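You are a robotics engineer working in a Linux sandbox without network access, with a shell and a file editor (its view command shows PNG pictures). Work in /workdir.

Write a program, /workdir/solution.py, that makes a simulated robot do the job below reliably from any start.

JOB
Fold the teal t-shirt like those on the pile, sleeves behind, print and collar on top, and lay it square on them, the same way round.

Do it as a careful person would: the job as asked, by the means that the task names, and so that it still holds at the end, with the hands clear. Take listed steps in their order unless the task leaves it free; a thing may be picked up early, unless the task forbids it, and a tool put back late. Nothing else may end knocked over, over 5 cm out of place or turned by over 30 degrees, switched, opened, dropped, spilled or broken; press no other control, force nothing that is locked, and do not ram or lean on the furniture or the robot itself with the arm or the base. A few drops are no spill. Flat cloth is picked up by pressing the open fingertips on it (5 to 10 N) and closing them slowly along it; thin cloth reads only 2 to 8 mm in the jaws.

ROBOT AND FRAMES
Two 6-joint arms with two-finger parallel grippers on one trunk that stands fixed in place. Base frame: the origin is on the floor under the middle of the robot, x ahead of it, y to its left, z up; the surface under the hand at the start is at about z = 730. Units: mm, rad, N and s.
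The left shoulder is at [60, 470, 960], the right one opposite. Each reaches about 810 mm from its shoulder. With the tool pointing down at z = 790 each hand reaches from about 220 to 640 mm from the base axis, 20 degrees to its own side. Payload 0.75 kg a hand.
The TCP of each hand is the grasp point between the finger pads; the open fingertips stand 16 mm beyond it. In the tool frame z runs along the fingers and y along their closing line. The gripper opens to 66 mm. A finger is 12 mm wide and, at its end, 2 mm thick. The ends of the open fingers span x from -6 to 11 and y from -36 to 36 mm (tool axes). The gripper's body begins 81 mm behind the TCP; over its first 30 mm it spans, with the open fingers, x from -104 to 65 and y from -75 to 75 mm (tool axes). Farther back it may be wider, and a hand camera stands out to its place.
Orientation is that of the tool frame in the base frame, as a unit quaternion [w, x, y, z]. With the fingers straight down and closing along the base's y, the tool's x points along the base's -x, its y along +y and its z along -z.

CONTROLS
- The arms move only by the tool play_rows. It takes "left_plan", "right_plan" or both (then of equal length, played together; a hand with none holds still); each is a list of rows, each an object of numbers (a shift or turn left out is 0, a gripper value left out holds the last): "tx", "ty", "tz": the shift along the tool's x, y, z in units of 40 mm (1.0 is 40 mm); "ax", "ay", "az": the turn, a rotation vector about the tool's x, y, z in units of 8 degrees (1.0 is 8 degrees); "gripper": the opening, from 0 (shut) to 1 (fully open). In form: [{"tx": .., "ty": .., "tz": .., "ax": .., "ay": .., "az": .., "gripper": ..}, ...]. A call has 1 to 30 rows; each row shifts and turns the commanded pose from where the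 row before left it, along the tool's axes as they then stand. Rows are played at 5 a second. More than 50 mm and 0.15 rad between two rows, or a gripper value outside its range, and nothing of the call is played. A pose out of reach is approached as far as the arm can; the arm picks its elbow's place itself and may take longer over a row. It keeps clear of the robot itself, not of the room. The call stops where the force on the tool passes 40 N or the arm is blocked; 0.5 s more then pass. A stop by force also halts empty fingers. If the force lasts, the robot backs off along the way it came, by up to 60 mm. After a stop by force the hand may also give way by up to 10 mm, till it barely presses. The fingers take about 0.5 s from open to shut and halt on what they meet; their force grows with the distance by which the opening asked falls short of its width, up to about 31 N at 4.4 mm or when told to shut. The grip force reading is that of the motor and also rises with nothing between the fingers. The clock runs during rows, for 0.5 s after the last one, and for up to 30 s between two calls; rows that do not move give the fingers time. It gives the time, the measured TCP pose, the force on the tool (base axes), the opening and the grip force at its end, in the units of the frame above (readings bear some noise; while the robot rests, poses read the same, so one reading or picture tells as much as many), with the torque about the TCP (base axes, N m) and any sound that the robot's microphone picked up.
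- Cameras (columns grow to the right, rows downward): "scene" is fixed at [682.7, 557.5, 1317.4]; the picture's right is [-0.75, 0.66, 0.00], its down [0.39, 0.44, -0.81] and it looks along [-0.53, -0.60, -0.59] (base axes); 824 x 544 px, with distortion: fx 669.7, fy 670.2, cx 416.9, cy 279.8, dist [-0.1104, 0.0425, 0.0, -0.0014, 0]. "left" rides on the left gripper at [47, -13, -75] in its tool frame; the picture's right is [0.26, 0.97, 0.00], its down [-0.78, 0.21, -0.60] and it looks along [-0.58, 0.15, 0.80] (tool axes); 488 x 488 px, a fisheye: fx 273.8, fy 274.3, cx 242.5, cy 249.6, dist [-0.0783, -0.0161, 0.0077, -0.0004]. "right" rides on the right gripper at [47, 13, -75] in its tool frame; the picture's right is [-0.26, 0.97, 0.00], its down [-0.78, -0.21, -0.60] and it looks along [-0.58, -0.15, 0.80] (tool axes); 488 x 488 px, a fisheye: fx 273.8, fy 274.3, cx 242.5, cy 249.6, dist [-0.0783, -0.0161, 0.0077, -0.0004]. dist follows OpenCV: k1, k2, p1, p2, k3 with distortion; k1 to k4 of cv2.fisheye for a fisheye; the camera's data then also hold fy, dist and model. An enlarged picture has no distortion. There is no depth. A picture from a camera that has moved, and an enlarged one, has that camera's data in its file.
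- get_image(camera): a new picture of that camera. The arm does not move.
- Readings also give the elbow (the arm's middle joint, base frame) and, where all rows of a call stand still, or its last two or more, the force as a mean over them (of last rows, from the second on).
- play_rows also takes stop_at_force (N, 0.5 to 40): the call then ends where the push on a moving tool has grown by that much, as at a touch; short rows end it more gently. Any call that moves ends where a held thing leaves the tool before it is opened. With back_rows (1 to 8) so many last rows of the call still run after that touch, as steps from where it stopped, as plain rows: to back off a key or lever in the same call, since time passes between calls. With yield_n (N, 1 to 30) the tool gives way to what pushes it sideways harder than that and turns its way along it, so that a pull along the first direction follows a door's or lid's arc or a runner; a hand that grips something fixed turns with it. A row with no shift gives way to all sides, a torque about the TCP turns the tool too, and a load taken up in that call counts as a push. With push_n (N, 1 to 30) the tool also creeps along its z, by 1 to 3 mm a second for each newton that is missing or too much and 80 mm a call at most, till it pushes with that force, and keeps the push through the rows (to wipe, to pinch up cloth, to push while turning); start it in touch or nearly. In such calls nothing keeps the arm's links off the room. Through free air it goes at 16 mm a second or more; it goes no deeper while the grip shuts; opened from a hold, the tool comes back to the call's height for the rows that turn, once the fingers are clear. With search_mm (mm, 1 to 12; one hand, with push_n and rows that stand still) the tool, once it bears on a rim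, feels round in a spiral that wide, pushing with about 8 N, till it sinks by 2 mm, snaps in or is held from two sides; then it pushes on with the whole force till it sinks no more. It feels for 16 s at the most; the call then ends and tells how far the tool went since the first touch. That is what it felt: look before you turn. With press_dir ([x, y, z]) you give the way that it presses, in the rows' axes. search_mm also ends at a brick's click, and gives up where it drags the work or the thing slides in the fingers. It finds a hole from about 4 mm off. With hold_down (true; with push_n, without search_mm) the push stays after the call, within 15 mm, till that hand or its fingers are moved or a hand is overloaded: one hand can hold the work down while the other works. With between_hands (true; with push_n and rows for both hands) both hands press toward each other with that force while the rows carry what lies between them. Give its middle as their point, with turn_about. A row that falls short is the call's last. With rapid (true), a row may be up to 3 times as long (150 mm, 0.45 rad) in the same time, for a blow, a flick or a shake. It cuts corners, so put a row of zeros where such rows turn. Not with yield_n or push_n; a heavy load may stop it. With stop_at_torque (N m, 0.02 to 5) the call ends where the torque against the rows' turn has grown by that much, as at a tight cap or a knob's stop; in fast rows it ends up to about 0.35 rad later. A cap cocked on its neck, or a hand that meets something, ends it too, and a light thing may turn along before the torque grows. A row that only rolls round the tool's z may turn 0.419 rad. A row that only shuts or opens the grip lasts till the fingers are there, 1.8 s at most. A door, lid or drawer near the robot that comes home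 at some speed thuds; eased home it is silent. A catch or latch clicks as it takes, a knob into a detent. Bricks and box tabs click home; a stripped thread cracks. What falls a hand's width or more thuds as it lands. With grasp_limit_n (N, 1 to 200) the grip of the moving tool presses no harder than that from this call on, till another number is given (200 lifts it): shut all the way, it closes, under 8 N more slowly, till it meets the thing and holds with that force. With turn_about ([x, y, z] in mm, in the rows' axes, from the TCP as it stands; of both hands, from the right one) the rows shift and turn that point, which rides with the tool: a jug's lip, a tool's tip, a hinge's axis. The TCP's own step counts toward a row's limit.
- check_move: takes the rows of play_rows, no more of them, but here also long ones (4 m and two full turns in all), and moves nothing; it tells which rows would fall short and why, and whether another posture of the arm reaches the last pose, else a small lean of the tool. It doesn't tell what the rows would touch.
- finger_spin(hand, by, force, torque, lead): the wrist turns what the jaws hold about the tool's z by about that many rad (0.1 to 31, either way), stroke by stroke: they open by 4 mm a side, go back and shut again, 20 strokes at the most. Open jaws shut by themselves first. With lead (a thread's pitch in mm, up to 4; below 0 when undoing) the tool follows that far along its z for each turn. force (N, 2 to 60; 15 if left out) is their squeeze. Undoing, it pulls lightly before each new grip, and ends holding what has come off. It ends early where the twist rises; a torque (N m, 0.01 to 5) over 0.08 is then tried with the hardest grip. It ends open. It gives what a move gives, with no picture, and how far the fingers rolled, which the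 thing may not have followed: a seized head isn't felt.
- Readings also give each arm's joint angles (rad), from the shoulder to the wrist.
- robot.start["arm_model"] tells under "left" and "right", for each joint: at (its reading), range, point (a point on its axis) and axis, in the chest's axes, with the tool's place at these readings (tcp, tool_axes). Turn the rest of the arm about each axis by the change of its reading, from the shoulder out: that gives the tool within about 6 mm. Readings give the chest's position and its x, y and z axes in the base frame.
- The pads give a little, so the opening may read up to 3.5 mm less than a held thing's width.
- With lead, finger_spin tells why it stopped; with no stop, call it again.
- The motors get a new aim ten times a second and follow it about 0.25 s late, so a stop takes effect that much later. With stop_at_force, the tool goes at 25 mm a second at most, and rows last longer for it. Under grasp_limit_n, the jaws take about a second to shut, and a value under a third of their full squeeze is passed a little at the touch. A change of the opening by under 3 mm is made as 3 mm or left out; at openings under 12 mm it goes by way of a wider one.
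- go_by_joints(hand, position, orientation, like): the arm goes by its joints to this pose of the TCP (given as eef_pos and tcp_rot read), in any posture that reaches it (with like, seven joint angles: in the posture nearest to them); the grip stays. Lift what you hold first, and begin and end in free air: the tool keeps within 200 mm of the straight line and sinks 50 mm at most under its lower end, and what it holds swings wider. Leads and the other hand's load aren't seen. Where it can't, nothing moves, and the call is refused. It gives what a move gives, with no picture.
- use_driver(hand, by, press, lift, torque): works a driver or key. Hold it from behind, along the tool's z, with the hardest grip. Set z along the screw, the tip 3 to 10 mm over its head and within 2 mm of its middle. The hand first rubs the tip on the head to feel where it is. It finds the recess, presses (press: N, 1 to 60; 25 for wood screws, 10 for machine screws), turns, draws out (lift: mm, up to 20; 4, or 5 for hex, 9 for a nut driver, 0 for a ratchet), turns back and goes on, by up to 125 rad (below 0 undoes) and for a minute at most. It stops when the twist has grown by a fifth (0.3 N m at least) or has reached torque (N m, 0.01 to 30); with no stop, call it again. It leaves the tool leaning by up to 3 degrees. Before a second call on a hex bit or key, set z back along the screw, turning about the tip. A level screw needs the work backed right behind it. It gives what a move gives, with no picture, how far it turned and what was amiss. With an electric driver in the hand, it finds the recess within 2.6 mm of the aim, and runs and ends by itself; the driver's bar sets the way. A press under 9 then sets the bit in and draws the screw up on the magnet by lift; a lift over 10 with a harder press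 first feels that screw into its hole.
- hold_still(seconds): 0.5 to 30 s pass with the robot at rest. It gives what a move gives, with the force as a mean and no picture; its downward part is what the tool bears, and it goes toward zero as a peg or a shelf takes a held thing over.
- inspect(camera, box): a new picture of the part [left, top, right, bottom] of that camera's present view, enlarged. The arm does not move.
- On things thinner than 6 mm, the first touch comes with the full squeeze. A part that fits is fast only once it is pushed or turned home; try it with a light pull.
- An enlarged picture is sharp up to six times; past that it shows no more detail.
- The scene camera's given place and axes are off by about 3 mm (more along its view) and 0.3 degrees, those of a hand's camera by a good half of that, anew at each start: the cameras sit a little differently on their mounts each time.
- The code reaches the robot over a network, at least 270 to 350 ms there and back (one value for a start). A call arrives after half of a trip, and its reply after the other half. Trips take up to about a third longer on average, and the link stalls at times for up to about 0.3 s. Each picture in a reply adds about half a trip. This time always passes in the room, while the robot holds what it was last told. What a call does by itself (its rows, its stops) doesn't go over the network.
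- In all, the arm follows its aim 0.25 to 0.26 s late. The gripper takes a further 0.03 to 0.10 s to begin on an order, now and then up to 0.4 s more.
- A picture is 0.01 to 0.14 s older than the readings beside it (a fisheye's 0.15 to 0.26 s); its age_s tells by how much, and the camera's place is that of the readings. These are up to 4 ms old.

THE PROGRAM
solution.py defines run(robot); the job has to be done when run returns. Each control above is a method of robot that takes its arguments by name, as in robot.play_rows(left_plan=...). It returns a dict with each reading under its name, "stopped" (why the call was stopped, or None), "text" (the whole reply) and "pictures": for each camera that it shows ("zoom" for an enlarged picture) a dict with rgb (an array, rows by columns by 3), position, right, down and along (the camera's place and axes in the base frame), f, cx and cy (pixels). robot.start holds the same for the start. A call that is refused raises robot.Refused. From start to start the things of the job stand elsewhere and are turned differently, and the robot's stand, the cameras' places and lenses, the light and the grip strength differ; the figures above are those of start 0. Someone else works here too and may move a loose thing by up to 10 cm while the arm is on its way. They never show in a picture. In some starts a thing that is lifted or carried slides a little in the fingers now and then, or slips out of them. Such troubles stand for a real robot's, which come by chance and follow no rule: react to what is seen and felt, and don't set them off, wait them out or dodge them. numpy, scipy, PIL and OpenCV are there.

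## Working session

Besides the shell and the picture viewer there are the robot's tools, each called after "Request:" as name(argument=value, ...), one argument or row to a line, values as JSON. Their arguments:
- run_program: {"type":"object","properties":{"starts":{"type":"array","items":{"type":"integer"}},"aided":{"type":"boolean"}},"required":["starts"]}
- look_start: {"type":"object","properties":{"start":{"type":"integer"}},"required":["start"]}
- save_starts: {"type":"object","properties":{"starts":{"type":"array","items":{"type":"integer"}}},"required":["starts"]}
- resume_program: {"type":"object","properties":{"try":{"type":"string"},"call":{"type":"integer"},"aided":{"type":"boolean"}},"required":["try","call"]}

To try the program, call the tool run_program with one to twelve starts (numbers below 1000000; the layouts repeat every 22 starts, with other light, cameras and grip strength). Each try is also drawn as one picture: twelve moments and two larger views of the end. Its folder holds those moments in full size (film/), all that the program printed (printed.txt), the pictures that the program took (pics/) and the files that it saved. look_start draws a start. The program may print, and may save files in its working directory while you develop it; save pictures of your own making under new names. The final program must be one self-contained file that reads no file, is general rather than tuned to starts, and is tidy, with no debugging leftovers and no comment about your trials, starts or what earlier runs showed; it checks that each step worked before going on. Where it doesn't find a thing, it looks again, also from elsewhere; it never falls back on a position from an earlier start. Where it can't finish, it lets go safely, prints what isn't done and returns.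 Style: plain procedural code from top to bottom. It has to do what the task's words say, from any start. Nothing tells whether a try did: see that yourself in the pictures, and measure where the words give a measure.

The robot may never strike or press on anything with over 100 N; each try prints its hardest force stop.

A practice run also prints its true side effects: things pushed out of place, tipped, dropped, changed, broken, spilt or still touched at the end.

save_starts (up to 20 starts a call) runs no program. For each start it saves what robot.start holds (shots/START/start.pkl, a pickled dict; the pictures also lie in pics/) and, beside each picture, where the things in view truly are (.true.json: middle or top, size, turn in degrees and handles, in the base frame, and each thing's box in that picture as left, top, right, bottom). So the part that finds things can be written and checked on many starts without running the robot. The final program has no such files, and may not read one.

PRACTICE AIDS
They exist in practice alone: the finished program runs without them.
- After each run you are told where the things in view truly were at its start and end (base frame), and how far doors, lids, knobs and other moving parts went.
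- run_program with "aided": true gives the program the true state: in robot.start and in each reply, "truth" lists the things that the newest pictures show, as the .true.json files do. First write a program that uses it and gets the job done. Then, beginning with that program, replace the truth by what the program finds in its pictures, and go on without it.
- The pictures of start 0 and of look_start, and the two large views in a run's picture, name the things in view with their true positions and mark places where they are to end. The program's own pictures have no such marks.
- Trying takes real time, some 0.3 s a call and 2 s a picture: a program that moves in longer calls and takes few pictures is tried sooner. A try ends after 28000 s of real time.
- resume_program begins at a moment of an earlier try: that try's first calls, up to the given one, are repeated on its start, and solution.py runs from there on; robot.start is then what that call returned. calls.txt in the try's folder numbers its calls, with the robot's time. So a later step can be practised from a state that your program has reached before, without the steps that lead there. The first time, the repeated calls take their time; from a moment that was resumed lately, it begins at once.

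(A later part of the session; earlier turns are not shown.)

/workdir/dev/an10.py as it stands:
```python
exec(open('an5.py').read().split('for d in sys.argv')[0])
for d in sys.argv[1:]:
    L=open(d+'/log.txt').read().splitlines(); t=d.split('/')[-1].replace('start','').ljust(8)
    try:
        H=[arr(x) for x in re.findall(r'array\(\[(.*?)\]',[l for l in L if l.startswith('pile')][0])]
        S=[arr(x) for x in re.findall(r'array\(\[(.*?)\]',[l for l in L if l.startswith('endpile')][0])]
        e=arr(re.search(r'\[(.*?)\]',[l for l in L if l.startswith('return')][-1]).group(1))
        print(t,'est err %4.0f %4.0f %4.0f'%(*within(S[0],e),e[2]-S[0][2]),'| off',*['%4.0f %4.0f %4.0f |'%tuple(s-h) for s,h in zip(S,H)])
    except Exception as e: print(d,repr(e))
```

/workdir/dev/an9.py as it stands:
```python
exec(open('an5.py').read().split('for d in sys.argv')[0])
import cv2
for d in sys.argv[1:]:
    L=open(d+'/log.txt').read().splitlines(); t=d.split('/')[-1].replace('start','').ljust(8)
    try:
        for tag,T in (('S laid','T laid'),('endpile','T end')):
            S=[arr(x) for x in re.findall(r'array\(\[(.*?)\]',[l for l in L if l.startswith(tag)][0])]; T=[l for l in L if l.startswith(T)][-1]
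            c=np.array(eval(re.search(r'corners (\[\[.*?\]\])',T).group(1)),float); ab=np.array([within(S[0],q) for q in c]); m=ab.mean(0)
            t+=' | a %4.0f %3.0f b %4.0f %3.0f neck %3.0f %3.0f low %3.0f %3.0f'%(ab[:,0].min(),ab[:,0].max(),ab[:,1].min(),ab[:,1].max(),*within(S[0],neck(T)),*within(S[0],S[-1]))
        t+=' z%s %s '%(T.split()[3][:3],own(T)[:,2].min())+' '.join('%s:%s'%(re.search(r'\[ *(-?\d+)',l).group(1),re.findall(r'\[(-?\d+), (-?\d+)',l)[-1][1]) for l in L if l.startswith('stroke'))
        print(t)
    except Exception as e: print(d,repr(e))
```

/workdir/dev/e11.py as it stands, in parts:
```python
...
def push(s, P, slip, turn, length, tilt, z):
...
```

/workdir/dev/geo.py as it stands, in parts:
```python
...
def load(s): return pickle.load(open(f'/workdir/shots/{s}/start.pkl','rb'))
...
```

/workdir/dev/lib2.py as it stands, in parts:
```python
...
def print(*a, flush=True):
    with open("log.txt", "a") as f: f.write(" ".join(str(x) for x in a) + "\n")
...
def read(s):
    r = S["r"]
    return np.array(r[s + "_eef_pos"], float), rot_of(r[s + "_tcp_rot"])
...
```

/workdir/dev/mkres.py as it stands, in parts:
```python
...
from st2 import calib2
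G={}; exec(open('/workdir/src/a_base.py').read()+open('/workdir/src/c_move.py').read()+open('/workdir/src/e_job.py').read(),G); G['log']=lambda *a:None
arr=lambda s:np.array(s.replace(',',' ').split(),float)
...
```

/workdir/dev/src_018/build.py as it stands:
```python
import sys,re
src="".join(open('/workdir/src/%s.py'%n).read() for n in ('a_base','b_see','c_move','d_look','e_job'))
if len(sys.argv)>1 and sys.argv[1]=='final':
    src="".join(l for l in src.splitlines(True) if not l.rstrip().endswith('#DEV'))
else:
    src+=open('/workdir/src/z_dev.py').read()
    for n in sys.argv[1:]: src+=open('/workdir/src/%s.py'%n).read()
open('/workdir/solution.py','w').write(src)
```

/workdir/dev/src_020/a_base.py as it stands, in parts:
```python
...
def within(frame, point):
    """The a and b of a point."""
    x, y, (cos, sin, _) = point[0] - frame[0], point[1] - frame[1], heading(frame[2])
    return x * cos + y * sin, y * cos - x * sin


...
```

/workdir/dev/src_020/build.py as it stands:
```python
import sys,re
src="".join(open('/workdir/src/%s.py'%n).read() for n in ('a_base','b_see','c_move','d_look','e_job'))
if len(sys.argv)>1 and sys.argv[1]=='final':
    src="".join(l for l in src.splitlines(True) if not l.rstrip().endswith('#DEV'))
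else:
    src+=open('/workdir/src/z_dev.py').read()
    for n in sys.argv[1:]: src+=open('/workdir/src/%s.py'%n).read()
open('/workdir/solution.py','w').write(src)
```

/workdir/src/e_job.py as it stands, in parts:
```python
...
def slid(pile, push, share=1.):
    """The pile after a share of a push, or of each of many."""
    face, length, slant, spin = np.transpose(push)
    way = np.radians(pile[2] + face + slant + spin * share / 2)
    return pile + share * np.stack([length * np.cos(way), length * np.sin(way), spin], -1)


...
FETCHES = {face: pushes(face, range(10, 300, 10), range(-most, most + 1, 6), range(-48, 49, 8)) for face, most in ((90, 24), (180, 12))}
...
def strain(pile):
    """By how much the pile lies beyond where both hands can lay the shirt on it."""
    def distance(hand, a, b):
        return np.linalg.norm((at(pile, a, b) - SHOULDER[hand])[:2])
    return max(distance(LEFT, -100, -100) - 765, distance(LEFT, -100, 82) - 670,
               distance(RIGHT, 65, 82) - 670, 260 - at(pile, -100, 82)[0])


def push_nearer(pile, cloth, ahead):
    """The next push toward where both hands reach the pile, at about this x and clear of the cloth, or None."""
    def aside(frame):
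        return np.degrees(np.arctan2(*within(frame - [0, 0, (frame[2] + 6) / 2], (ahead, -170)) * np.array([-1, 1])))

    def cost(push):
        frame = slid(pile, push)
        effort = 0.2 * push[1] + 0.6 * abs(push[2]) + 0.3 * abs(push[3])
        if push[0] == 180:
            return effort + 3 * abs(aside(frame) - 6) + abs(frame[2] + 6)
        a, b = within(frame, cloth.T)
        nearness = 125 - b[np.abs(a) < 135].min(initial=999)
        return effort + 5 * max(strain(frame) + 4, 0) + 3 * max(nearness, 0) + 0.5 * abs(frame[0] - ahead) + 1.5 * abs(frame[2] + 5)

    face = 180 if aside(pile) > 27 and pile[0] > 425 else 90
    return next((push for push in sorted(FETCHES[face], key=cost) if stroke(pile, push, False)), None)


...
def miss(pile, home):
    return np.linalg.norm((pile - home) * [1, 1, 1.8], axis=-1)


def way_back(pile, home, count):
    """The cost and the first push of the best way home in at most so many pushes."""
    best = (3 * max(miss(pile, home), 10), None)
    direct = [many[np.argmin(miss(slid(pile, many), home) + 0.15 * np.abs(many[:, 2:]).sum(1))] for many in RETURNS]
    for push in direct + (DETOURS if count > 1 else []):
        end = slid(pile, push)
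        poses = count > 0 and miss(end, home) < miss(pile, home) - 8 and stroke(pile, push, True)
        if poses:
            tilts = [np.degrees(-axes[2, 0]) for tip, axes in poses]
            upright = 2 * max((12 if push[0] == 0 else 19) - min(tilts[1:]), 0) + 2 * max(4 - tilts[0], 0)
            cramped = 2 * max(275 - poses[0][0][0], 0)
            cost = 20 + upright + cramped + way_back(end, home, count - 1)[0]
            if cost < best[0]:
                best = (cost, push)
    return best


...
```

```bash
cd /workdir/dev; cat plan.py; cat pl.sh; nproc
```

```text
import sys,time,os
os.chdir('/tmp')
exec(open('/workdir/solution.py').read())
L=[(444,-310,2),(386,-346,15),(310,-302,5),(484,-367,-7),(479,-287,2),(332,-309,-14),(320,-328,7),(404,-375,8),(506,-344,-29),(436,-325,12),(468,-322,19),(501,-345,2),(384,-312,-25),(436,-301,15),(411,-331,21),(395,-294,-10),(359,-337,32),(504,-320,1),(417,-379,12),(434,-321,16),(347,-303,16),(532,-352,-7)]
rng=np.random.default_rng(int(sys.argv[1])); N=float(sys.argv[2])
sh=np.array([403,172,179.]); a,b=within(sh,np.moveaxis(GRID,-1,0)); cloth=GRID[(a>-115)&(a<104)&(np.abs(b)<np.where(np.abs(a-20)<50,208,167))][::5]
def noisy(p,push,out):
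    f,l,s,sp=push
    q=slid(p,(f,l+N*(rng.normal(8 if out else 0,7)),s+N*rng.normal(0,4),sp+N*rng.normal(0,3)))
    return q
for i,h in enumerate(L):
    if len(sys.argv)>3 and str(i) not in sys.argv[3:]: continue
    state['error']={x:(np.zeros(3),turn(N*np.radians(rng.normal(0,2,3)))) for x in HANDS}
    home=np.array(h,float); p=home.copy(); t=''; t0=time.time()
    for _ in range(6):
        push=None if strain(p)<10 and p[0]<430 else push_nearer(p,cloth,np.clip(home[0]-60,385,410))
        if push is None: break
        p=noisy(p,push,1); t+=' %s'%(tuple(round(x) for x in push),)
    t+=' -> %s s%d |'%(p.round().astype(int),strain(p))
    hh=home+[max(6,205-min(at(home,-115,b)[0] for b in(-95,95))),0,0]
    for _ in range(8):
        push=way_back(p,hh,3)[1] if miss(p,hh)>20 else None; tilts=True
        if push is None: break
        if push[1]>170: push=push*[1,.6,1,.6]
        tl=min(round(np.degrees(np.arcsin(-q[1][2,0]))) for q in stroke(p,push,tilts)[1:])
        p=noisy(p,push,0); t+=' %s t%d'%(tuple(round(x) for x in push),tl)
    print(i,h,t.replace(', ',','),(p-home).round().astype(int),'cpu %.0f'%(time.time()-t0),flush=True)
cat /tmp/plan?.txt | python3 -c "
import sys,re,numpy as np
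T=[]
for l in sys.stdin:
    v=np.array(re.findall(r'\[([^\]]*)\]',l)[-1].split(),float); T+=[min(map(int,re.findall(r' t(-?\d+)',l)))]
    if np.hypot(*v[:2])>30 or abs(v[2])>18: print(l.strip())
print(np.unique(T,return_counts=True))
"
2
```

```bash
cd /workdir/src; python3 - <<'E'
s=open('e_job.py').read()
old=s[s.index("    def aside(frame):"):s.index("    return next((push for push in sorted(FETCHES")]
new='''    def goal_from(frame):
        return within(frame - [0, 0, (frame[2] + 6) / 2], (ahead, -170))

    def cost(push):
        frame = slid(pile, push)
        effort = 0.2 * push[1] + 0.6 * abs(push[2]) + 0.3 * abs(push[3])
        if push[0] == 180:
            return effort + abs(np.dot(goal_from(frame), (1, 0.1))) + abs(frame[2] + 6)
        a, b = within(frame, cloth.T)
        nearness = 125 - b[np.abs(a) < 135].min(initial=999)
        return effort + 5 * max(strain(frame) + 4, 0) + 3 * max(nearness, 0) + 0.5 * abs(frame[0] - ahead) + 1.5 * abs(frame[2] + 5)

    face = 180 if np.dot(goal_from(pile), (1, 0.5)) < 0 and pile[0] > 425 else 90
'''
s=s.replace(old,new)
s=s.replace("    best = (3 * max(miss(pile, home), 10), None)\n","    best = (np.interp(miss(pile, home), [10, 28, 1000], [30, 84, 7000]), None)\n")
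open('e_job.py','w').write(s)
E
python3 build.py; cd ../dev; rm /tmp/plan?.txt; (python3 plan.py 1 1.3 > /tmp/plan1.txt & python3 plan.py 2 1.3 > /tmp/plan2.txt; wait); sh pl.sh; cat /tmp/plan1.txt
```

```text
2 (310, -302, 5)  (90,140,-18,-11) -> [ 371 -172   -8] s-11 | (-90,140,-6,6) t20 (180,20,-6,1) t26 [ 32 -17   2] cpu 1
12 (384, -312, -25)  (90,140,12,17) -> [ 363 -175   -5] s-4 | (-90,60,0,12) t26 (-90,90,6,-22) t26 [-33 -13   6] cpu 1
17 (504, -320, 1)  (180,90,0,-4) (90,160,6,-6) -> [ 407 -130   -3] s-30 | (-90,120,0,36) t14 (-90,90,0,-18) t26 (0,60,0,-12) t11 [26 18  2] cpu 5
(array([-4,  2,  5,  8, 11, 14, 17, 20, 23, 26]), array([ 1,  5,  3,  2,  4,  3,  5, 11,  7,  3]))
0 (444, -310, 2)  (90,160,24,-6) -> [ 370 -162   -3] s-10 | (-90,90,0,27) t23 (-90,80,6,-16) t26 (0,30,6,-6) t2 [ 8 -4 -1] cpu 2
1 (386, -346, 15)  (90,180,0,-22) -> [ 403 -181   -7] s8 | (-90,170,-6,20) t23 [13 -1 -1] cpu 1
2 (310, -302, 5)  (90,140,-18,-11) -> [ 376 -172   -6] s-4 | (-90,120,0,12) t20 (180,30,6,1) t26 [21  7  0] cpu 1
3 (484, -367, -7)  (180,70,0,3) (90,200,6,0) -> [ 426 -146   -3] s-7 | (-90,90,0,27) t17 (-90,140,6,-22) t26 [-10  -2   4] cpu 5
4 (479, -287, 2)  (180,70,0,-8) (90,120,6,0) -> [ 390 -169   -7] s-5 | (-90,140,6,28) t26 (0,80,6,-13) t2 [10 -9  4] cpu 2
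5 (332, -309, -14)  (90,140,-6,6) -> [ 368 -163   -7] s-17 | (-90,150,0,-6) t17 [ 13 -10   1] cpu 1
6 (320, -328, 7)  (90,160,-18,-13) -> [ 377 -164   -2] s-4 | (-90,170,-6,0) t20 (180,40,-6,5) t26 [ 6  2 -6] cpu 1
7 (404, -375, 8)  (90,200,6,-16) -> [ 387 -165  -11] s-20 | (-90,126,6,10) t17 (-90,80,6,10) t26 [-26 -14  -6] cpu 3
8 (506, -344, -29)  (180,100,0,24) (90,140,6,-6) -> [ 402 -165   -9] s-12 | (-90,90,0,-18) t11 (0,60,0,-12) t23 (0,120,6,19) t23 [ 21 -10   1] cpu 6
9 (436, -325, 12)  (90,160,12,-19) -> [ 407 -149  -11] s-30 | (-90,108,6,17) t14 (-90,80,6,0) t26 [-3  9 -8] cpu 3
10 (468, -322, 19)  (90,180,18,-22) -> [ 350 -165   -2] s7 | (-90,120,6,24) t26 (-90,90,6,7) t26 (0,50,6,-10) t2 [-11 -11  -1] cpu 4
11 (501, -345, 2)  (180,90,0,-7) (90,180,0,0) -> [ 413 -168  -16] s-21 | (-90,90,0,27) t17 (0,60,0,6) t5 (-90,100,6,-20) t26 [12 14  1] cpu 8
12 (384, -312, -25)  (90,140,12,17) -> [ 402 -169  -13] s-17 | (-90,60,0,12) t11 (-90,70,6,-17) t23 [-10  -6   5] cpu 1
13 (436, -301, 15)  (90,140,18,-22) -> [ 380 -161   -4] s-11 | (-90,120,0,36) t26 (-90,40,6,-10) t26 [-18  -7   6] cpu 3
14 (411, -331, 21)  (90,170,6,-27) -> [ 373 -151  -12] s-31 | (-90,108,6,22) t20 (-90,80,6,19) t26 [-11 -11   4] cpu 3
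15 (395, -294, -10)  (90,130,12,5) -> [ 388 -151   -5] s-20 | (-90,140,6,0) t20 [-11   1   8] cpu 1
16 (359, -337, 32)  (90,160,-12,-38) -> [ 391 -164  -10] s-19 | (-90,150,0,45) t20 (180,50,0,-2) t23 [ 5 -6 -3] cpu 1
17 (504, -320, 1)  (180,90,0,-4) (90,140,6,0) -> [ 396 -155  -11] s-27 | (-90,120,0,36) t11 (-90,60,0,-12) t26 (0,80,6,-6) t14 [-9 -6 -4] cpu 6
18 (417, -379, 12)  (90,220,6,-18) -> [ 344 -154   -7] s5 | (-90,108,0,22) t26 (-90,90,0,18) t23 (-90,60,6,-14) t26 [ -2 -19   5] cpu 3
19 (434, -321, 16)  (90,170,12,-20) -> [ 401 -145   -5] s-20 | (-90,108,6,13) t17 (-90,90,0,7) t26 [ 1  3 -2] cpu 3
20 (347, -303, 16)  (90,140,-18,-22) -> [ 381 -146   -5] s-25 | (-90,150,0,15) t17 (180,50,6,6) t20 [-1 -1 -9] cpu 1
21 (532, -352, -7)  (180,120,0,0) (90,160,6,0) -> [ 396 -167  -10] s-13 | (-90,90,0,27) t23 (-90,90,0,-18) t26 (0,120,-6,-10) t5 [ 1  4 -1] cpu 11
```

```bash
cd /workdir/dev; rm /tmp/plan?.txt; (python3 plan.py 3 1.3 > /tmp/plan1.txt; python3 plan.py 5 1.3 > /tmp/plan3.txt ) & (python3 plan.py 4 1.3 > /tmp/plan2.txt;  python3 plan.py 6 1.3 > /tmp/plan4.txt); wait; sh pl.sh
```

```text
2 (310, -302, 5)  (90,140,-18,-11) -> [ 370 -175   -5] s-2 | (-90,120,0,12) t26 (180,60,6,-2) t23 [35  9 -2] cpu 1
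8 (506, -344, -29)  (180,100,0,24) (90,140,6,-6) -> [ 381 -149   -8] s-30 | (-90,90,0,27) t23 (-90,60,0,0) t26 (-90,60,0,-12) t26 (0,110,6,-26) t2 [34 -3 27] cpu 8
20 (347, -303, 16)  (90,140,-18,-22) -> [ 356 -154   -6] s-5 | (-90,150,-6,24) t26 [ 32 -11   7] cpu 1
18 (417, -379, 12)  (90,220,6,-18) -> [ 348 -146   -8] s0 | (-90,108,0,22) t26 (-90,140,6,6) t26 [-34  -5   9] cpu 3
(array([-4, -1,  2,  5,  8, 11, 14, 17, 20, 23, 26]), array([ 1,  5,  4, 13,  7,  9,  6,  6, 17,  7, 13]))
```

Request:
run_program(
  starts=[140,162,153,135,143,149,138,139,141,142,147,151],
  aided=true,
)

```text
start 140: the program ran to its end; ended at 374 s after 215 calls; force stops 0; side effects: none; picture: runs/033_start140/film.png
truly, at the start (base frame, mm): teal t-shirt middle [465.0, 134.0, 732.0], its own corners (two of the hem, then the upper outer ends) [[277.0, -80.0, 732.0], [202.0, 244.0, 732.0], [520.0, 406.0, 733.0], [634.0, -85.0, 733.0]], the middle of its top edge [662.0, 180.0, 732.0], 100% lying open; folded teal t-shirt middle [506.0, -344.0, 761.0], turned -119.0 degrees; folded teal t-shirt middle [510.0, -351.0, 740.0], turned -121.0 degrees
truly, at the end (base frame, mm): teal t-shirt middle [510.0, -351.0, 784.0], its own corners (two of the hem, then the upper outer ends) [[627.0, -348.0, 773.0], [600.0, -369.0, 773.0], [545.0, -382.0, 773.0], [512.0, -374.0, 793.0]], the middle of its top edge [608.0, -394.0, 778.0], 28% lying open; folded teal t-shirt middle [509.0, -346.0, 761.0], turned -112.0 degrees; folded teal t-shirt middle [484.0, -340.0, 740.0], turned -110.0 degrees

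start 162: the program ran to its end; ended at 374 s after 213 calls; force stops 0; side effects: none; picture: runs/033_start162/film.png
truly, at the start (base frame, mm): teal t-shirt middle [465.0, 134.0, 732.0], its own corners (two of the hem, then the upper outer ends) [[277.0, -80.0, 732.0], [202.0, 244.0, 732.0], [520.0, 406.0, 733.0], [634.0, -85.0, 733.0]], the middle of its top edge [662.0, 180.0, 732.0], 100% lying open
truly, at the end (base frame, mm): teal t-shirt middle [529.0, -344.0, 784.0], its own corners (two of the hem, then the upper outer ends) [[623.0, -341.0, 773.0], [620.0, -363.0, 774.0], [571.0, -376.0, 773.0], [527.0, -370.0, 791.0]], the middle of its top edge [629.0, -378.0, 787.0], 27% lying open; folded teal t-shirt middle [483.0, -323.0, 740.0], turned -109.0 degrees; folded teal t-shirt middle [519.0, -335.0, 761.0], turned -113.0 degrees; mixing dish middle [372.0, -750.0, 928.0], turned 0.0 degrees
truly, parts that move: spray bottle trigger turns from 0 (shut) to 20 (open) degrees: -0 at the start, -0 to -0 on the way, -0 at the end; top sink counter drawer slides from 0 (shut) to 475 (open) mm: 0 at the start, 0 to 0 on the way, 0 at the end

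start 153: the program ran to its end; ended at 344 s after 197 calls; force stops 0; side effects: none; picture: runs/033_start153/film.png
truly, at the start (base frame, mm): teal t-shirt middle [498.0, 131.0, 732.0], its own corners (two of the hem, then the upper outer ends) [[273.0, -43.0, 732.0], [261.0, 290.0, 732.0], [604.0, 387.0, 733.0], [622.0, -117.0, 733.0]], the middle of its top edge [701.0, 138.0, 732.0], 100% lying open
truly, at the end (base frame, mm): teal t-shirt middle [520.0, -359.0, 783.0], its own corners (two of the hem, then the upper outer ends) [[653.0, -321.0, 769.0], [593.0, -379.0, 773.0], [546.0, -375.0, 772.0], [537.0, -384.0, 786.0]], the middle of its top edge [627.0, -397.0, 776.0], 30% lying open; folded teal t-shirt middle [524.0, -354.0, 761.0], turned -105.0 degrees; folded teal t-shirt middle [525.0, -355.0, 740.0], turned -106.0 degrees

start 135: the program ran to its end; ended at 378 s after 212 calls; force stops 0; side effects: none; picture: runs/033_start135/film.png
truly, at the start (base frame, mm): teal t-shirt middle [459.0, 137.0, 732.0], its own corners (two of the hem, then the upper outer ends) [[206.0, 5.0, 732.0], [254.0, 335.0, 732.0], [609.0, 371.0, 733.0], [537.0, -129.0, 733.0]], the middle of its top edge [660.0, 108.0, 732.0], 100% lying open
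truly, at the end (base frame, mm): teal t-shirt middle [492.0, -402.0, 783.0], its own corners (two of the hem, then the upper outer ends) [[576.0, -382.0, 773.0], [583.0, -422.0, 773.0], [547.0, -405.0, 773.0], [500.0, -423.0, 790.0]], the middle of its top edge [597.0, -418.0, 778.0], 28% lying open; folded teal t-shirt middle [487.0, -380.0, 761.0], turned -96.0 degrees; folded teal t-shirt middle [488.0, -381.0, 740.0], turned -94.0 degrees; mixing dish middle [372.0, -750.0, 928.0], turned 0.0 degrees

start 143: the program ran to its end; ended at 361 s after 196 calls; force stops 0; side effects: none; picture: runs/033_start143/film.png
truly, at the start (base frame, mm): teal t-shirt middle [501.0, 135.0, 732.0], its own corners (two of the hem, then the upper outer ends) [[248.0, 4.0, 732.0], [296.0, 334.0, 732.0], [652.0, 368.0, 733.0], [577.0, -131.0, 732.0]], the middle of its top edge [702.0, 105.0, 732.0], 100% lying open; folded teal t-shirt middle [501.0, -345.0, 761.0], turned -88.0 degrees; folded teal t-shirt middle [512.0, -352.0, 740.0], turned -91.0 degrees
truly, at the end (base frame, mm): teal t-shirt middle [512.0, -345.0, 786.0], its own corners (two of the hem, then the upper outer ends) [[608.0, -284.0, 773.0], [593.0, -334.0, 773.0], [561.0, -337.0, 777.0], [518.0, -378.0, 796.0]], the middle of its top edge [617.0, -339.0, 777.0], 25% lying open; folded teal t-shirt middle [504.0, -347.0, 761.0], turned -84.0 degrees; folded teal t-shirt middle [508.0, -346.0, 740.0], turned -83.0 degrees; mixing dish middle [372.0, -750.0, 928.0], turned 0.0 degrees

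start 149: the program ran to its end; ended at 361 s after 195 calls; force stops 0; side effects: none; picture: runs/033_start149/film.png
truly, at the start (base frame, mm): teal t-shirt middle [521.0, 149.0, 732.0], its own corners (two of the hem, then the upper outer ends) [[273.0, 8.0, 732.0], [308.0, 339.0, 732.0], [662.0, 388.0, 733.0], [609.0, -114.0, 733.0]], the middle of its top edge [723.0, 128.0, 732.0], 100% lying open; folded teal t-shirt middle [504.0, -320.0, 761.0], turned -89.0 degrees; folded teal t-shirt middle [515.0, -328.0, 740.0], turned -92.0 degrees
truly, at the end (base frame, mm): teal t-shirt middle [508.0, -312.0, 783.0], its own corners (two of the hem, then the upper outer ends) [[609.0, -238.0, 772.0], [599.0, -310.0, 773.0], [562.0, -295.0, 772.0], [530.0, -338.0, 788.0]], the middle of its top edge [617.0, -301.0, 784.0], 30% lying open; folded teal t-shirt middle [505.0, -308.0, 761.0], turned -86.0 degrees; folded teal t-shirt middle [505.0, -312.0, 740.0], turned -91.0 degrees; mixing dish middle [422.0, -700.0, 928.0], turned 0.0 degrees

start 138: the program ran to its end; ended at 314 s after 184 calls; force stops 0; side effects: tee pile was pushed out of place; picture: runs/033_start138/film.png
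truly, at the start (base frame, mm): teal t-shirt middle [485.0, 154.0, 732.0], its own corners (two of the hem, then the upper outer ends) [[214.0, 64.0, 732.0], [313.0, 382.0, 732.0], [670.0, 361.0, 733.0], [519.0, -121.0, 733.0]], the middle of its top edge [678.0, 94.0, 732.0], 100% lying open; folded teal t-shirt middle [320.0, -328.0, 761.0], turned -83.0 degrees; folded teal t-shirt middle [333.0, -330.0, 740.0], turned -85.0 degrees
truly, at the end (base frame, mm): teal t-shirt middle [382.0, -314.0, 784.0], its own corners (two of the hem, then the upper outer ends) [[420.0, -190.0, 772.0], [444.0, -268.0, 773.0], [425.0, -292.0, 773.0], [388.0, -320.0, 789.0]], the middle of its top edge [479.0, -268.0, 779.0], 29% lying open; folded teal t-shirt middle [382.0, -310.0, 761.0], turned -66.0 degrees; folded teal t-shirt middle [390.0, -312.0, 740.0], turned -69.0 degrees
Not done: the pile is not back in its place - an arm is held up on its way

start 139: the program ran to its end; ended at 321 s after 187 calls; force stops 0; side effects: none; picture: runs/033_start139/film.png
truly, at the start (base frame, mm): teal t-shirt middle [437.0, 138.0, 732.0], its own corners (two of the hem, then the upper outer ends) [[201.0, -23.0, 732.0], [210.0, 310.0, 732.0], [559.0, 387.0, 733.0], [545.0, -117.0, 733.0]], the middle of its top edge [640.0, 133.0, 732.0], 100% lying open; folded teal t-shirt middle [404.0, -375.0, 761.0], turned -82.0 degrees; folded teal t-shirt middle [418.0, -377.0, 740.0], turned -85.0 degrees
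truly, at the end (base frame, mm): teal t-shirt middle [389.0, -393.0, 783.0], its own corners (two of the hem, then the upper outer ends) [[492.0, -344.0, 773.0], [486.0, -413.0, 773.0], [417.0, -385.0, 772.0], [416.0, -412.0, 783.0]], the middle of its top edge [497.0, -389.0, 781.0], 29% lying open; folded teal t-shirt middle [398.0, -390.0, 761.0], turned -86.0 degrees; folded teal t-shirt middle [412.0, -389.0, 740.0], turned -86.0 degrees

start 141: the program ran to its end; ended at 338 s after 191 calls; force stops 0; side effects: none; picture: runs/033_start141/film.png
truly, at the start (base frame, mm): teal t-shirt middle [475.0, 129.0, 732.0], its own corners (two of the hem, then the upper outer ends) [[267.0, -67.0, 732.0], [224.0, 264.0, 732.0], [556.0, 394.0, 733.0], [622.0, -106.0, 733.0]], the middle of its top edge [676.0, 155.0, 732.0], 100% lying open; folded teal t-shirt middle [436.0, -325.0, 761.0], turned -78.0 degrees; folded teal t-shirt middle [450.0, -324.0, 740.0], turned -81.0 degrees
truly, at the end (base frame, mm): teal t-shirt middle [422.0, -327.0, 783.0], its own corners (two of the hem, then the upper outer ends) [[516.0, -255.0, 773.0], [514.0, -339.0, 773.0], [457.0, -316.0, 772.0], [442.0, -349.0, 781.0]], the middle of its top edge [533.0, -302.0, 776.0], 30% lying open; folded teal t-shirt middle [440.0, -323.0, 761.0], turned -79.0 degrees; folded teal t-shirt middle [449.0, -318.0, 740.0], turned -81.0 degrees; mixing dish middle [422.0, -750.0, 928.0], turned 0.0 degrees

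start 142: the program ran to its end; ended at 329 s after 187 calls; force stops 0; side effects: none; picture: runs/033_start142/film.png
truly, at the start (base frame, mm): teal t-shirt middle [472.0, 117.0, 732.0], its own corners (two of the hem, then the upper outer ends) [[283.0, -97.0, 732.0], [209.0, 228.0, 732.0], [527.0, 389.0, 733.0], [640.0, -103.0, 733.0]], the middle of its top edge [670.0, 163.0, 732.0], 100% lying open; folded teal t-shirt middle [468.0, -322.0, 761.0], turned -71.0 degrees; folded teal t-shirt middle [481.0, -323.0, 740.0], turned -74.0 degrees
truly, at the end (base frame, mm): teal t-shirt middle [457.0, -338.0, 784.0], its own corners (two of the hem, then the upper outer ends) [[547.0, -253.0, 773.0], [552.0, -304.0, 773.0], [493.0, -315.0, 772.0], [488.0, -351.0, 796.0]], the middle of its top edge [558.0, -321.0, 788.0], 27% lying open; folded teal t-shirt middle [456.0, -330.0, 761.0], turned -72.0 degrees; folded teal t-shirt middle [470.0, -321.0, 740.0], turned -74.0 degrees

start 147: the program ran to its end; ended at 313 s after 179 calls; force stops 0; side effects: none; picture: runs/033_start147/film.png
truly, at the start (base frame, mm): teal t-shirt middle [456.0, 175.0, 732.0], its own corners (two of the hem, then the upper outer ends) [[221.0, 14.0, 732.0], [228.0, 347.0, 732.0], [577.0, 425.0, 733.0], [565.0, -80.0, 733.0]], the middle of its top edge [659.0, 170.0, 732.0], 100% lying open; folded teal t-shirt middle [395.0, -294.0, 761.0], turned -100.0 degrees; folded teal t-shirt middle [403.0, -309.0, 740.0], turned -102.0 degrees
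truly, at the end (base frame, mm): teal t-shirt middle [382.0, -302.0, 783.0], its own corners (two of the hem, then the upper outer ends) [[495.0, -271.0, 773.0], [460.0, -335.0, 780.0], [419.0, -309.0, 772.0], [394.0, -323.0, 791.0]], the middle of its top edge [486.0, -337.0, 779.0], 29% lying open; folded teal t-shirt middle [391.0, -306.0, 761.0], turned -102.0 degrees; folded teal t-shirt middle [402.0, -311.0, 740.0], turned -100.0 degrees
truly, parts that move: spray bottle trigger turns from 0 (shut) to 20 (open) degrees: -0 at the start, -0 to -0 on the way, -0 at the end

start 151: the program ran to its end; ended at 343 s after 192 calls; force stops 0; side effects: none; picture: runs/033_start151/film.png
truly, at the start (base frame, mm): teal t-shirt middle [472.0, 106.0, 732.0], its own corners (two of the hem, then the upper outer ends) [[262.0, -87.0, 732.0], [223.0, 244.0, 732.0], [557.0, 370.0, 733.0], [616.0, -132.0, 733.0]], the middle of its top edge [673.0, 129.0, 732.0], 100% lying open; folded teal t-shirt middle [434.0, -321.0, 761.0], turned -74.0 degrees; folded teal t-shirt middle [447.0, -320.0, 740.0], turned -76.0 degrees
truly, at the end (base frame, mm): teal t-shirt middle [424.0, -336.0, 784.0], its own corners (two of the hem, then the upper outer ends) [[493.0, -229.0, 770.0], [506.0, -293.0, 773.0], [463.0, -311.0, 772.0], [440.0, -343.0, 791.0]], the middle of its top edge [526.0, -302.0, 777.0], 30% lying open; folded teal t-shirt middle [417.0, -332.0, 761.0], turned -69.0 degrees; folded teal t-shirt middle [430.0, -332.0, 740.0], turned -70.0 degrees; mixing dish middle [372.0, -750.0, 928.0], turned 0.0 degrees
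truly, parts that move: spray bottle trigger turns from 0 (shut) to 20 (open) degrees: -0 at the start, -0 to -0 on the way, -0 at the end; top sink counter drawer slides from 0 (shut) to 475 (open) mm: 0 at the start, 0 to 0 on the way, 0 at the end; second sink counter drawer slides from 0 (shut) to 475 (open) mm: 0 at the start, 0 to 0 on the way, 0 at the end
```

```bash
cd /workdir/dev; python3 an8.py ../runs/033_*; python3 an9.py ../runs/033_*; python3 an10.py ../runs/033_*; sed -n '/CP return/,$p' ../runs/033_start138/log.txt | cut -c1-260; K=-1 N=6 python3 top.py ../runs/033_*
```

```text
033_135 est [-2 -2] -0 L [-85 88 15] R [69 74 20] neck [115 4] [111 -6] box a -108 125 b -112 96 top 810 packet [15.6 -14.9] 2.9
033_138 est [-0 5] 1 L [-86 91 13] R [69 83 23] neck [109 16] [104 3] box a -103 107 b -88 100 top 805 packet [8.9 -9 ] 6.9
033_139 est [-2 -2] 2 L [-86 84 14] R [68 75 24] neck [103 3] [97 -5] box a -112 99 b -91 97 top 809 packet [3.7 -4.4] -1.1
033_140 est [-6 -0] 1 L [-96 85 12] R [64 77 24] neck [103 5] [102 2] box a -109 100 b -86 97 top 807 packet [2.2 -6.8] 1.8
033_141 est [-5 3] -1 L [-90 91 12] R [70 76 24] neck [98 12] [96 9] box a -115 88 b -100 105 top 805 packet [-0.8 2.6] -1.1
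033_142 est [-4 -2] 1 L [-88 81 17] R [69 75 25] neck [104 -6] [100 -11] box a -109 111 b -81 95 top 806 packet [-0.5 -18.6] -0.2
033_143 est [1 2] 1 L [-86 86 14] R [75 76 23] neck [108 14] [110 8] box a -98 107 b -73 100 top 820 packet [17.5 5 ] 1.3
033_147 est [-4 2] -0 L [-89 89 15] R [68 77 23] neck [100 -3] [98 -10] box a -104 95 b -107 101 top 804 packet [2.8 -11.4] -1.0
033_149 est [-4 -0] 0 L [-91 82 16] R [69 77 24] neck [111 17] [113 7] box a -100 106 b -108 105 top 805 packet [10.9 -0.9] 1.1
033_151 est [-1 0] 1 L [-81 87 15] R [70 78 26] neck [111 9] [111 -2] box a -99 113 b -83 106 top 806 packet [11.5 -15.3] 4.5
033_153 est [-1 2] 1 L [-91 87 14] R [74 77 22] neck [106 0] [104 -9] box a -118 104 b -98 99 top 805 packet [4.2 -9.3] -2.5
033_162 est [-1 -1] 0 L [-86 83 13] R [68 77 23] neck [113 18] [110 11] box a -110 118 b -70 98 top 807 packet [15 -1.6] 4.2
033_135  | a -108 125 b -112  96 neck 111  -6 low  20 -26 | a -102 127 b -128  75 neck 113 -26 low   1  -1 z808 773.0 -90:17 -90:26 0:8
033_138  | a -103 107 b  -88 100 neck 104   3 low   8 -25 | a -102 110 b  -92  93 neck 106  -1 low   6  -5 z805 772.0 -90:23 180:20
033_139  | a -112  99 b  -91  97 neck  97  -5 low  10 -22 | a -110  99 b  -93  94 neck  99  -6 low  14   0 z809 772.0 -90:17 -90:26
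033_140  | a -109 100 b  -86  97 neck 102   2 low  17 -27 | a -104 108 b  -95  88 neck 110  -7 low -25  -4 z808 773.0 -90:17 -90:26 0:20
033_141  | a -115  88 b -100 105 neck  96   9 low  13 -24 | a -116  88 b -104  99 neck  95   3 low  10   3 z808 772.0 -90:23 -90:26
033_142  | a -109 111 b  -81  95 neck 100 -11 low  14 -24 | a -109 111 b  -92  86 neck 100 -23 low  16   4 z806 772.0 -90:23 -90:26
033_143  | a  -98 107 b  -73 100 neck 110   8 low  30 -29 | a  -94 111 b  -85  89 neck 113  -4 low   4   1 z820 773.0 -90:23 -90:26 0:5
033_147  | a -104  95 b -107 101 neck  98 -10 low  11 -22 | a -101  96 b -108  98 neck  99 -11 low  12  -3 z807 772.0 -90:14
033_149  | a -100 106 b -108 105 neck 113   7 low  26 -26 | a -103 107 b -116  96 neck 112  -1 low  -0  -4 z805 772.0 -90:20 -90:26 0:8
033_151  | a  -99 113 b  -83 106 neck 111  -2 low  12 -21 | a  -96 113 b  -93  98 neck 113 -11 low  12  -5 z807 770.0 -90:20 -90:26
033_153  | a -118 104 b  -98  99 neck 104  -9 low  28 -24 | a -110 109 b -103  94 neck 111 -15 low   1  -1 z806 769.0 -90:20 -90:26 0:20
033_162  | a -110 118 b  -70  98 neck 110  11 low  15 -29 | a -104 128 b  -84  92 neck 118   3 low -38  -3 z807 773.0 -90:14 -90:23 0:20
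033_135  est err  -10  -14   -1 | off    3  -13    1 |   -5    1    6 |
033_138  est err   23   -4    3 | off   62   18   17 |   57   18   16 |
033_139  est err   -2  -14    2 | off   -6  -15   -4 |   -6  -12   -1 |
033_140  est err    1  -15    2 | off    3   -2    7 |  -26   11   11 |
033_141  est err   -4    1    1 | off    4    2   -1 |   -1    6    0 |
033_142  est err   -4  -10    1 | off  -12   -8   -1 |  -11    2    0 |
033_143  est err    8  -17    2 | off    3   -2    4 |   -4    6    8 |
033_147  est err   -5   -1    1 | off   -4  -12   -2 |   -1   -2    2 |
033_149  est err   -2  -13    4 | off    1   12    3 |  -10   16    1 |
033_151  est err   -3   -9   -0 | off  -17  -11    5 |  -17  -12    6 |
033_153  est err    2   -5    2 | off   -8   -2   -8 |  -16   12   -6 |
033_162  est err    7  -19    4 | off   13    9    6 |  -27   28   12 |
CP return 257.0
return [ 372.1 -158.    -2.7] [ 332.5 -333.8    8.3] 181.3
stroke [-90. 150.   0.  30.] 84.4 [17, 23, 26, 26, 26, 26]
down t=272/1466  | l [329 331 998] e[-1  1 -2] F[ 3 -1 -1] w65.9 g0 | r [338 -31 745] e[2 1 5] F[-4 -8  5] w65.9 g0
pushed t=277/1522  | l [329 331 998] e[-1  1 -2] F[ 2 -1 -1] w65.9 g0 | r [ 320 -236  735] e[-2  1 -5] F[ 6 11 -6] w65.9 g0
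pushed t=278/1530  | l [328 331 998] e[-2  1 -2] F[ 2 -1  0] w65.9 g0 | r [ 322 -238  735] e[-1  1 -5] F[ 4 10 -5] w65.9 g0
  print right [ 417.  -307.9   34. ] 0.8 0.9
  print scene [ 416.7 -167.4    5.7] 0.9 0.1
pile [ 417.  -307.9   34. ] [array([ 401., -301.,   26.]), array([ 409., -305.,   23.])]
return [ 405.  -303.9   27.2] [ 332.5 -333.8    8.3] 85.4
stroke [180.   80.    6.  -19.2] 2.3 [14, 20, 26, 26, 26, 26]
down t=301/1564  | l [328 331 999] e[-2  1 -1] F[ 1 -2  0] w65.9 g0 | r [ 550 -271  744] e[0 1 4] F[-6 -2  4] w65.9 g0
SHORT right hand : row 5 (row 5: joint 6 at its end (1 is at the shoulder); short by 8.0 mm and 0.052 rad) t=303/1571  | l [328 331 999] e[-2  1 -1] F[ 0 -1  0] w65.9 g0 | r [ 521 -292  735] e[ 1  1 -1] F[ 6  2 -2] w65.9 g0
SHORT right hand : row 1 (row 1: joint 6 at its end (1 is at the shoulder); short by 12.0 mm and 0.087 rad) t=304/1576  | l [328 331 999] e[-2  1 -1] F[ 1 -1  0] w65.9 g0 | r [ 520 -294  736] e[ 1  2 -1] F[ 9  4 -1] w65.9 g0
SHORT right hand : row 1 (row 1: joint 6 at its end (1 is at the shoulder); short by 7.0 mm and 0.052 rad) t=305/1580  | l [328 331 999] e[-2  1 -1] F[ 0 -1 -1] w65.9 g0 | r [ 518 -298  735] e[ 1  1 -1] F[ 1  0 -2] w65.9 g0
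SHORT right hand : row 1 (row 1: joint 6 at its end (1 is at the shoulder); short by 14.0 mm and 0.105 rad) t=306/1586  | l [328 331 999] e[-2  1 -1] F[ 1  0 -1] w65.9 g0 | r [ 518 -300  735] e[ 3  3 -1] F[23 11 -2] w65.9 g0
SHORT right hand : row 1 (row 1: joint 6 at its end (1 is at the shoulder); short by 8.0 mm and 0.052 rad) t=307/1592  | l [328 331 999] e[-2  1 -1] F[ 1 -1  0] w65.9 g0 | r [ 515 -302  735] e[ 3  3 -1] F[26 11 -2] w65.9 g0
SHORT right hand : row 1 (row 1: joint 6 at its end (1 is at the shoulder); short by 16.0 mm and 0.105 rad) t=308/1599  | l [328 331 999] e[-2  1 -1] F[ 0  0 -1] w65.9 g0 | r [ 514 -307  736] e[ 3  2 -1] F[11  3 -3] w65.9 g0
TROUBLE an arm is held up on its way
T end top 805.0 corners [[432, -186], [256, -279], [327, -435], [518, -346]] own [[420, -190, 772], [444, -268, 773], [425, -292, 773], [388, -320, 789]] neck [479.0, -268.0, 779.0] open 0.3
endpile [array([ 382., -310.,   24.]), array([ 390., -312.,   21.])]
end t=312/1619  | l [ 324  335 1213] e[-4  4 -1] F[-11   6 -16] w40.0 g0 | r [ 514 -309  940] e[  0  -2 -10] F[25  9  2] w40.0 g0
```

View /workdir/pics/m.png

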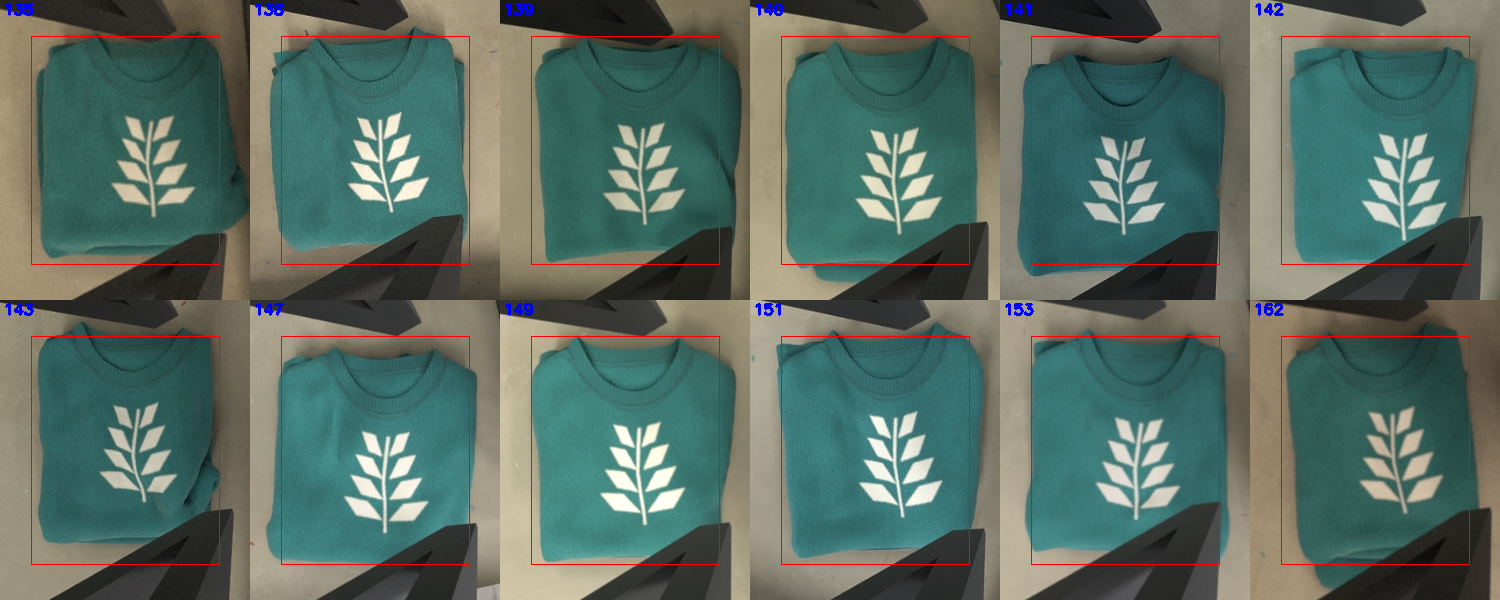

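```bash
cd /workdir; python3 - <<'E'
import pickle,glob
f=sorted(glob.glob('shots/*/start.pkl'))[0]
s=pickle.load(open(f,'rb'))
for j in s['arm_model']['right']['joints'] if isinstance(s['arm_model']['right'],dict) and 'joints' in s['arm_model']['right'] else [s['arm_model']['right']]: print(j)
E
cat dev/top.py; grep -h "joint 6" runs/0[23]*/log.txt | cut -c1-200 | head -20; sed -n '/CP return/,$p' runs/033_start162/log.txt | grep -E "^(return|stroke|pile)"; sed -n '/CP return/,$p' runs/033_start135/log.txt | grep -E "^(return|stroke|pile)"
```

```text
{'at': [1.0664, 0.39305, 0.0, 1.44164, 0.00087, 1.32139, 1.0643], 'range': [[-3.05433, 3.05433], [-1.81514, 1.22173], [0.0, 0.0], [0.03491, 3.10669], [-3.05433, 3.05433], [-1.8326, 2.19911], [-3.05433, 3.05433]], 'point': [[60.0, -470.0, -48.0], [60.0, -470.0, 0.0], [60.0, -470.0, 0.0], [142.1, -321.2, 254.3], [235.4, -152.2, 202.1], [282.1, -67.7, 176.0], [281.3, -69.0, 71.3]], 'axis': [[0.0, 0.0, 1.0], [-0.8755, 0.4833, 0.0], [0.0, 0.0, 0.0], [-0.8755, 0.4833, 0.0], [0.4665, 0.8452, -0.2609], [-0.8754, 0.4835, 0.0008], [-0.0078, -0.0123, -0.9999]], 'slides': [False, False, False, False, False, False, False], 'tcp': [280.6, -70.2, -23.7], 'tool_axes': [[-1.0, -0.0011, 0.007], [-0.0011, 0.9999, -0.0123], [-0.007, -0.0123, -0.9999]]}
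# to-scale top views of the packet in the top slab's frame (1 px = 1 mm), slab outline overlaid
from st2 import *
import re
def render(d,f,P,C,z=795):
    c=cam(f); R,D=C['right']; p=tcp_of(c,'right') if False else None
    full=sorted(g for g in glob.glob(d+'/pics/*_right.png') if g<f)
    c0=dict(c); M=np.array(MOUNT['right'][1]); A=np.array([c['right'],c['down'],c['along']])
    p=c['position']-(A.T@np.linalg.inv(M.T))@MOUNT['right'][0]
    c['position']=p+D+R@(c['position']-p)
    for k in ('right','down','along'): c[k]=R@c[k]
    a,b=np.meshgrid(np.arange(150,-150,-1.),np.arange(125,-125,-1.),indexing='ij')
    X=np.r_[P[:2],z]+a[...,None]*heading(P[2])+b[...,None]*heading(P[2]+90)
    u,v,ok=geo.project(c,X); im=cv2.remap(c['rgb'],np.float32(u),np.float32(v),cv2.INTER_LINEAR).copy()
    cv2.rectangle(im,(125-94,150-114),(125+94,150+114),(255,0,0),1)
    return im
if __name__=='__main__':
    ims=[]; k=int(os.environ.get('K',-1))
    for d in sys.argv[1:]:
        z=[f for f in sorted(glob.glob(d+'/pics/*zoom.png')) if cam(f)['position'][2]<1200]
        if not z: continue
        t=open(d+'/log.txt').read(); S=re.findall(r'^S .*pile \[array\(\[(.*?)\]',t,re.M) or re.findall(r'^pile .*?array\(\[(.*?)\]',t.split('\npacket')[0],re.M)[-1:]+re.findall(r'^pile .*?array\(\[(.*?)\]',t,re.M)[-1:]+re.findall(r'^endpile .*?array\(\[(.*?)\]',t,re.M)
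        for i in ([k] if k!=99 else range(len(z))):
            im=render(d,z[i],np.array(eval(S[i])),calib2(d)); cv2.putText(im,d.split('start')[1],(3,14),0,0.5,(0,0,255),2); ims.append(im)
    n=int(os.environ.get('N',4))
    while len(ims)%n: ims.append(ims[0]*0)
    geo.save('/workdir/pics/m.png',np.vstack([np.hstack(ims[i:i+n]) for i in range(0,len(ims),n)]))
SHORT right hand : row 5 (row 5: joint 6 at its end (1 is at the shoulder); short by 8.0 mm and 0.052 rad) t=303/1571  | l [328 331 999] e[-2  1 -1] F[ 0 -1  0] w65.9 g0 | r [ 521 -292  735] e[ 1  1 -
SHORT right hand : row 1 (row 1: joint 6 at its end (1 is at the shoulder); short by 12.0 mm and 0.087 rad) t=304/1576  | l [328 331 999] e[-2  1 -1] F[ 1 -1  0] w65.9 g0 | r [ 520 -294  736] e[ 1  2 
SHORT right hand : row 1 (row 1: joint 6 at its end (1 is at the shoulder); short by 7.0 mm and 0.052 rad) t=305/1580  | l [328 331 999] e[-2  1 -1] F[ 0 -1 -1] w65.9 g0 | r [ 518 -298  735] e[ 1  1 -
SHORT right hand : row 1 (row 1: joint 6 at its end (1 is at the shoulder); short by 14.0 mm and 0.105 rad) t=306/1586  | l [328 331 999] e[-2  1 -1] F[ 1  0 -1] w65.9 g0 | r [ 518 -300  735] e[ 3  3 
SHORT right hand : row 1 (row 1: joint 6 at its end (1 is at the shoulder); short by 8.0 mm and 0.052 rad) t=307/1592  | l [328 331 999] e[-2  1 -1] F[ 1 -1  0] w65.9 g0 | r [ 515 -302  735] e[ 3  3 -
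SHORT right hand : row 1 (row 1: joint 6 at its end (1 is at the shoulder); short by 16.0 mm and 0.105 rad) t=308/1599  | l [328 331 999] e[-2  1 -1] F[ 0  0 -1] w65.9 g0 | r [ 514 -307  736] e[ 3  2 
return [ 417.2 -149.8   -6.7] [ 511.  -355.3  -27.8] 229.0
stroke [-90.  60.   0.  18.] 185.7 [8, 14, 20, 26, 26, 26]
pile [ 436.8 -203.5   21.4] [array([ 420., -195.,   13.]), array([ 434., -196.,    7.])]
return [ 422.  -206.4   17.2] [ 511.  -355.3  -27.8] 191.4
stroke [-90. 120.   0. -24.] 91.6 [17, 23, 26, 26, 26, 26]
pile [ 441.2 -342.1   -3.5] [array([ 431., -320.,  -12.]), array([ 444., -322.,  -12.])]
return [ 426.5 -338.5   -7.7] [ 511.  -355.3  -27.8] 93.4
stroke [  0.  90.   6. -18.] 5.5 [17, 20, 23, 26, 26, 26]
pile [ 531.9 -362.   -15.1] [array([ 519., -335.,  -23.]), array([ 483., -323.,  -19.])]
return [ 518.3 -355.5  -19.3] [ 511.  -355.3  -27.8] 17.0
return [ 399.  -158.5   -6.3] [ 484.7 -377.4   -7.1] 235.1
stroke [-90.  90.   0.  27.] 157.6 [11, 17, 26, 26, 26, 26]
pile [ 428.3 -248.2   30.2] [array([ 410., -234.,   25.]), array([ 429., -233.,   19.])]
return [ 407.5 -242.2   27.3] [ 484.7 -377.4   -7.1] 167.6
stroke [-90. 150.   6. -24.] 29.7 [26, 26, 26, 26, 26, 26]
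pile [ 454.6 -403.2    3.5] [array([ 448., -375.,    2.]), array([ 467., -374.,    0.])]
return [ 438.8 -388.5    0.6] [ 484.7 -377.4   -7.1] 49.3
stroke [ 0. 50.  6. -6.] 9.4 [5, 8, 8, 11, 11, 14]
pile [ 489.6 -409.8   -3.8] [array([ 487., -380.,   -6.]), array([ 488., -381.,   -4.])]
return [ 475.8 -393.2   -6.7] [ 484.7 -377.4   -7.1] 18.2
```

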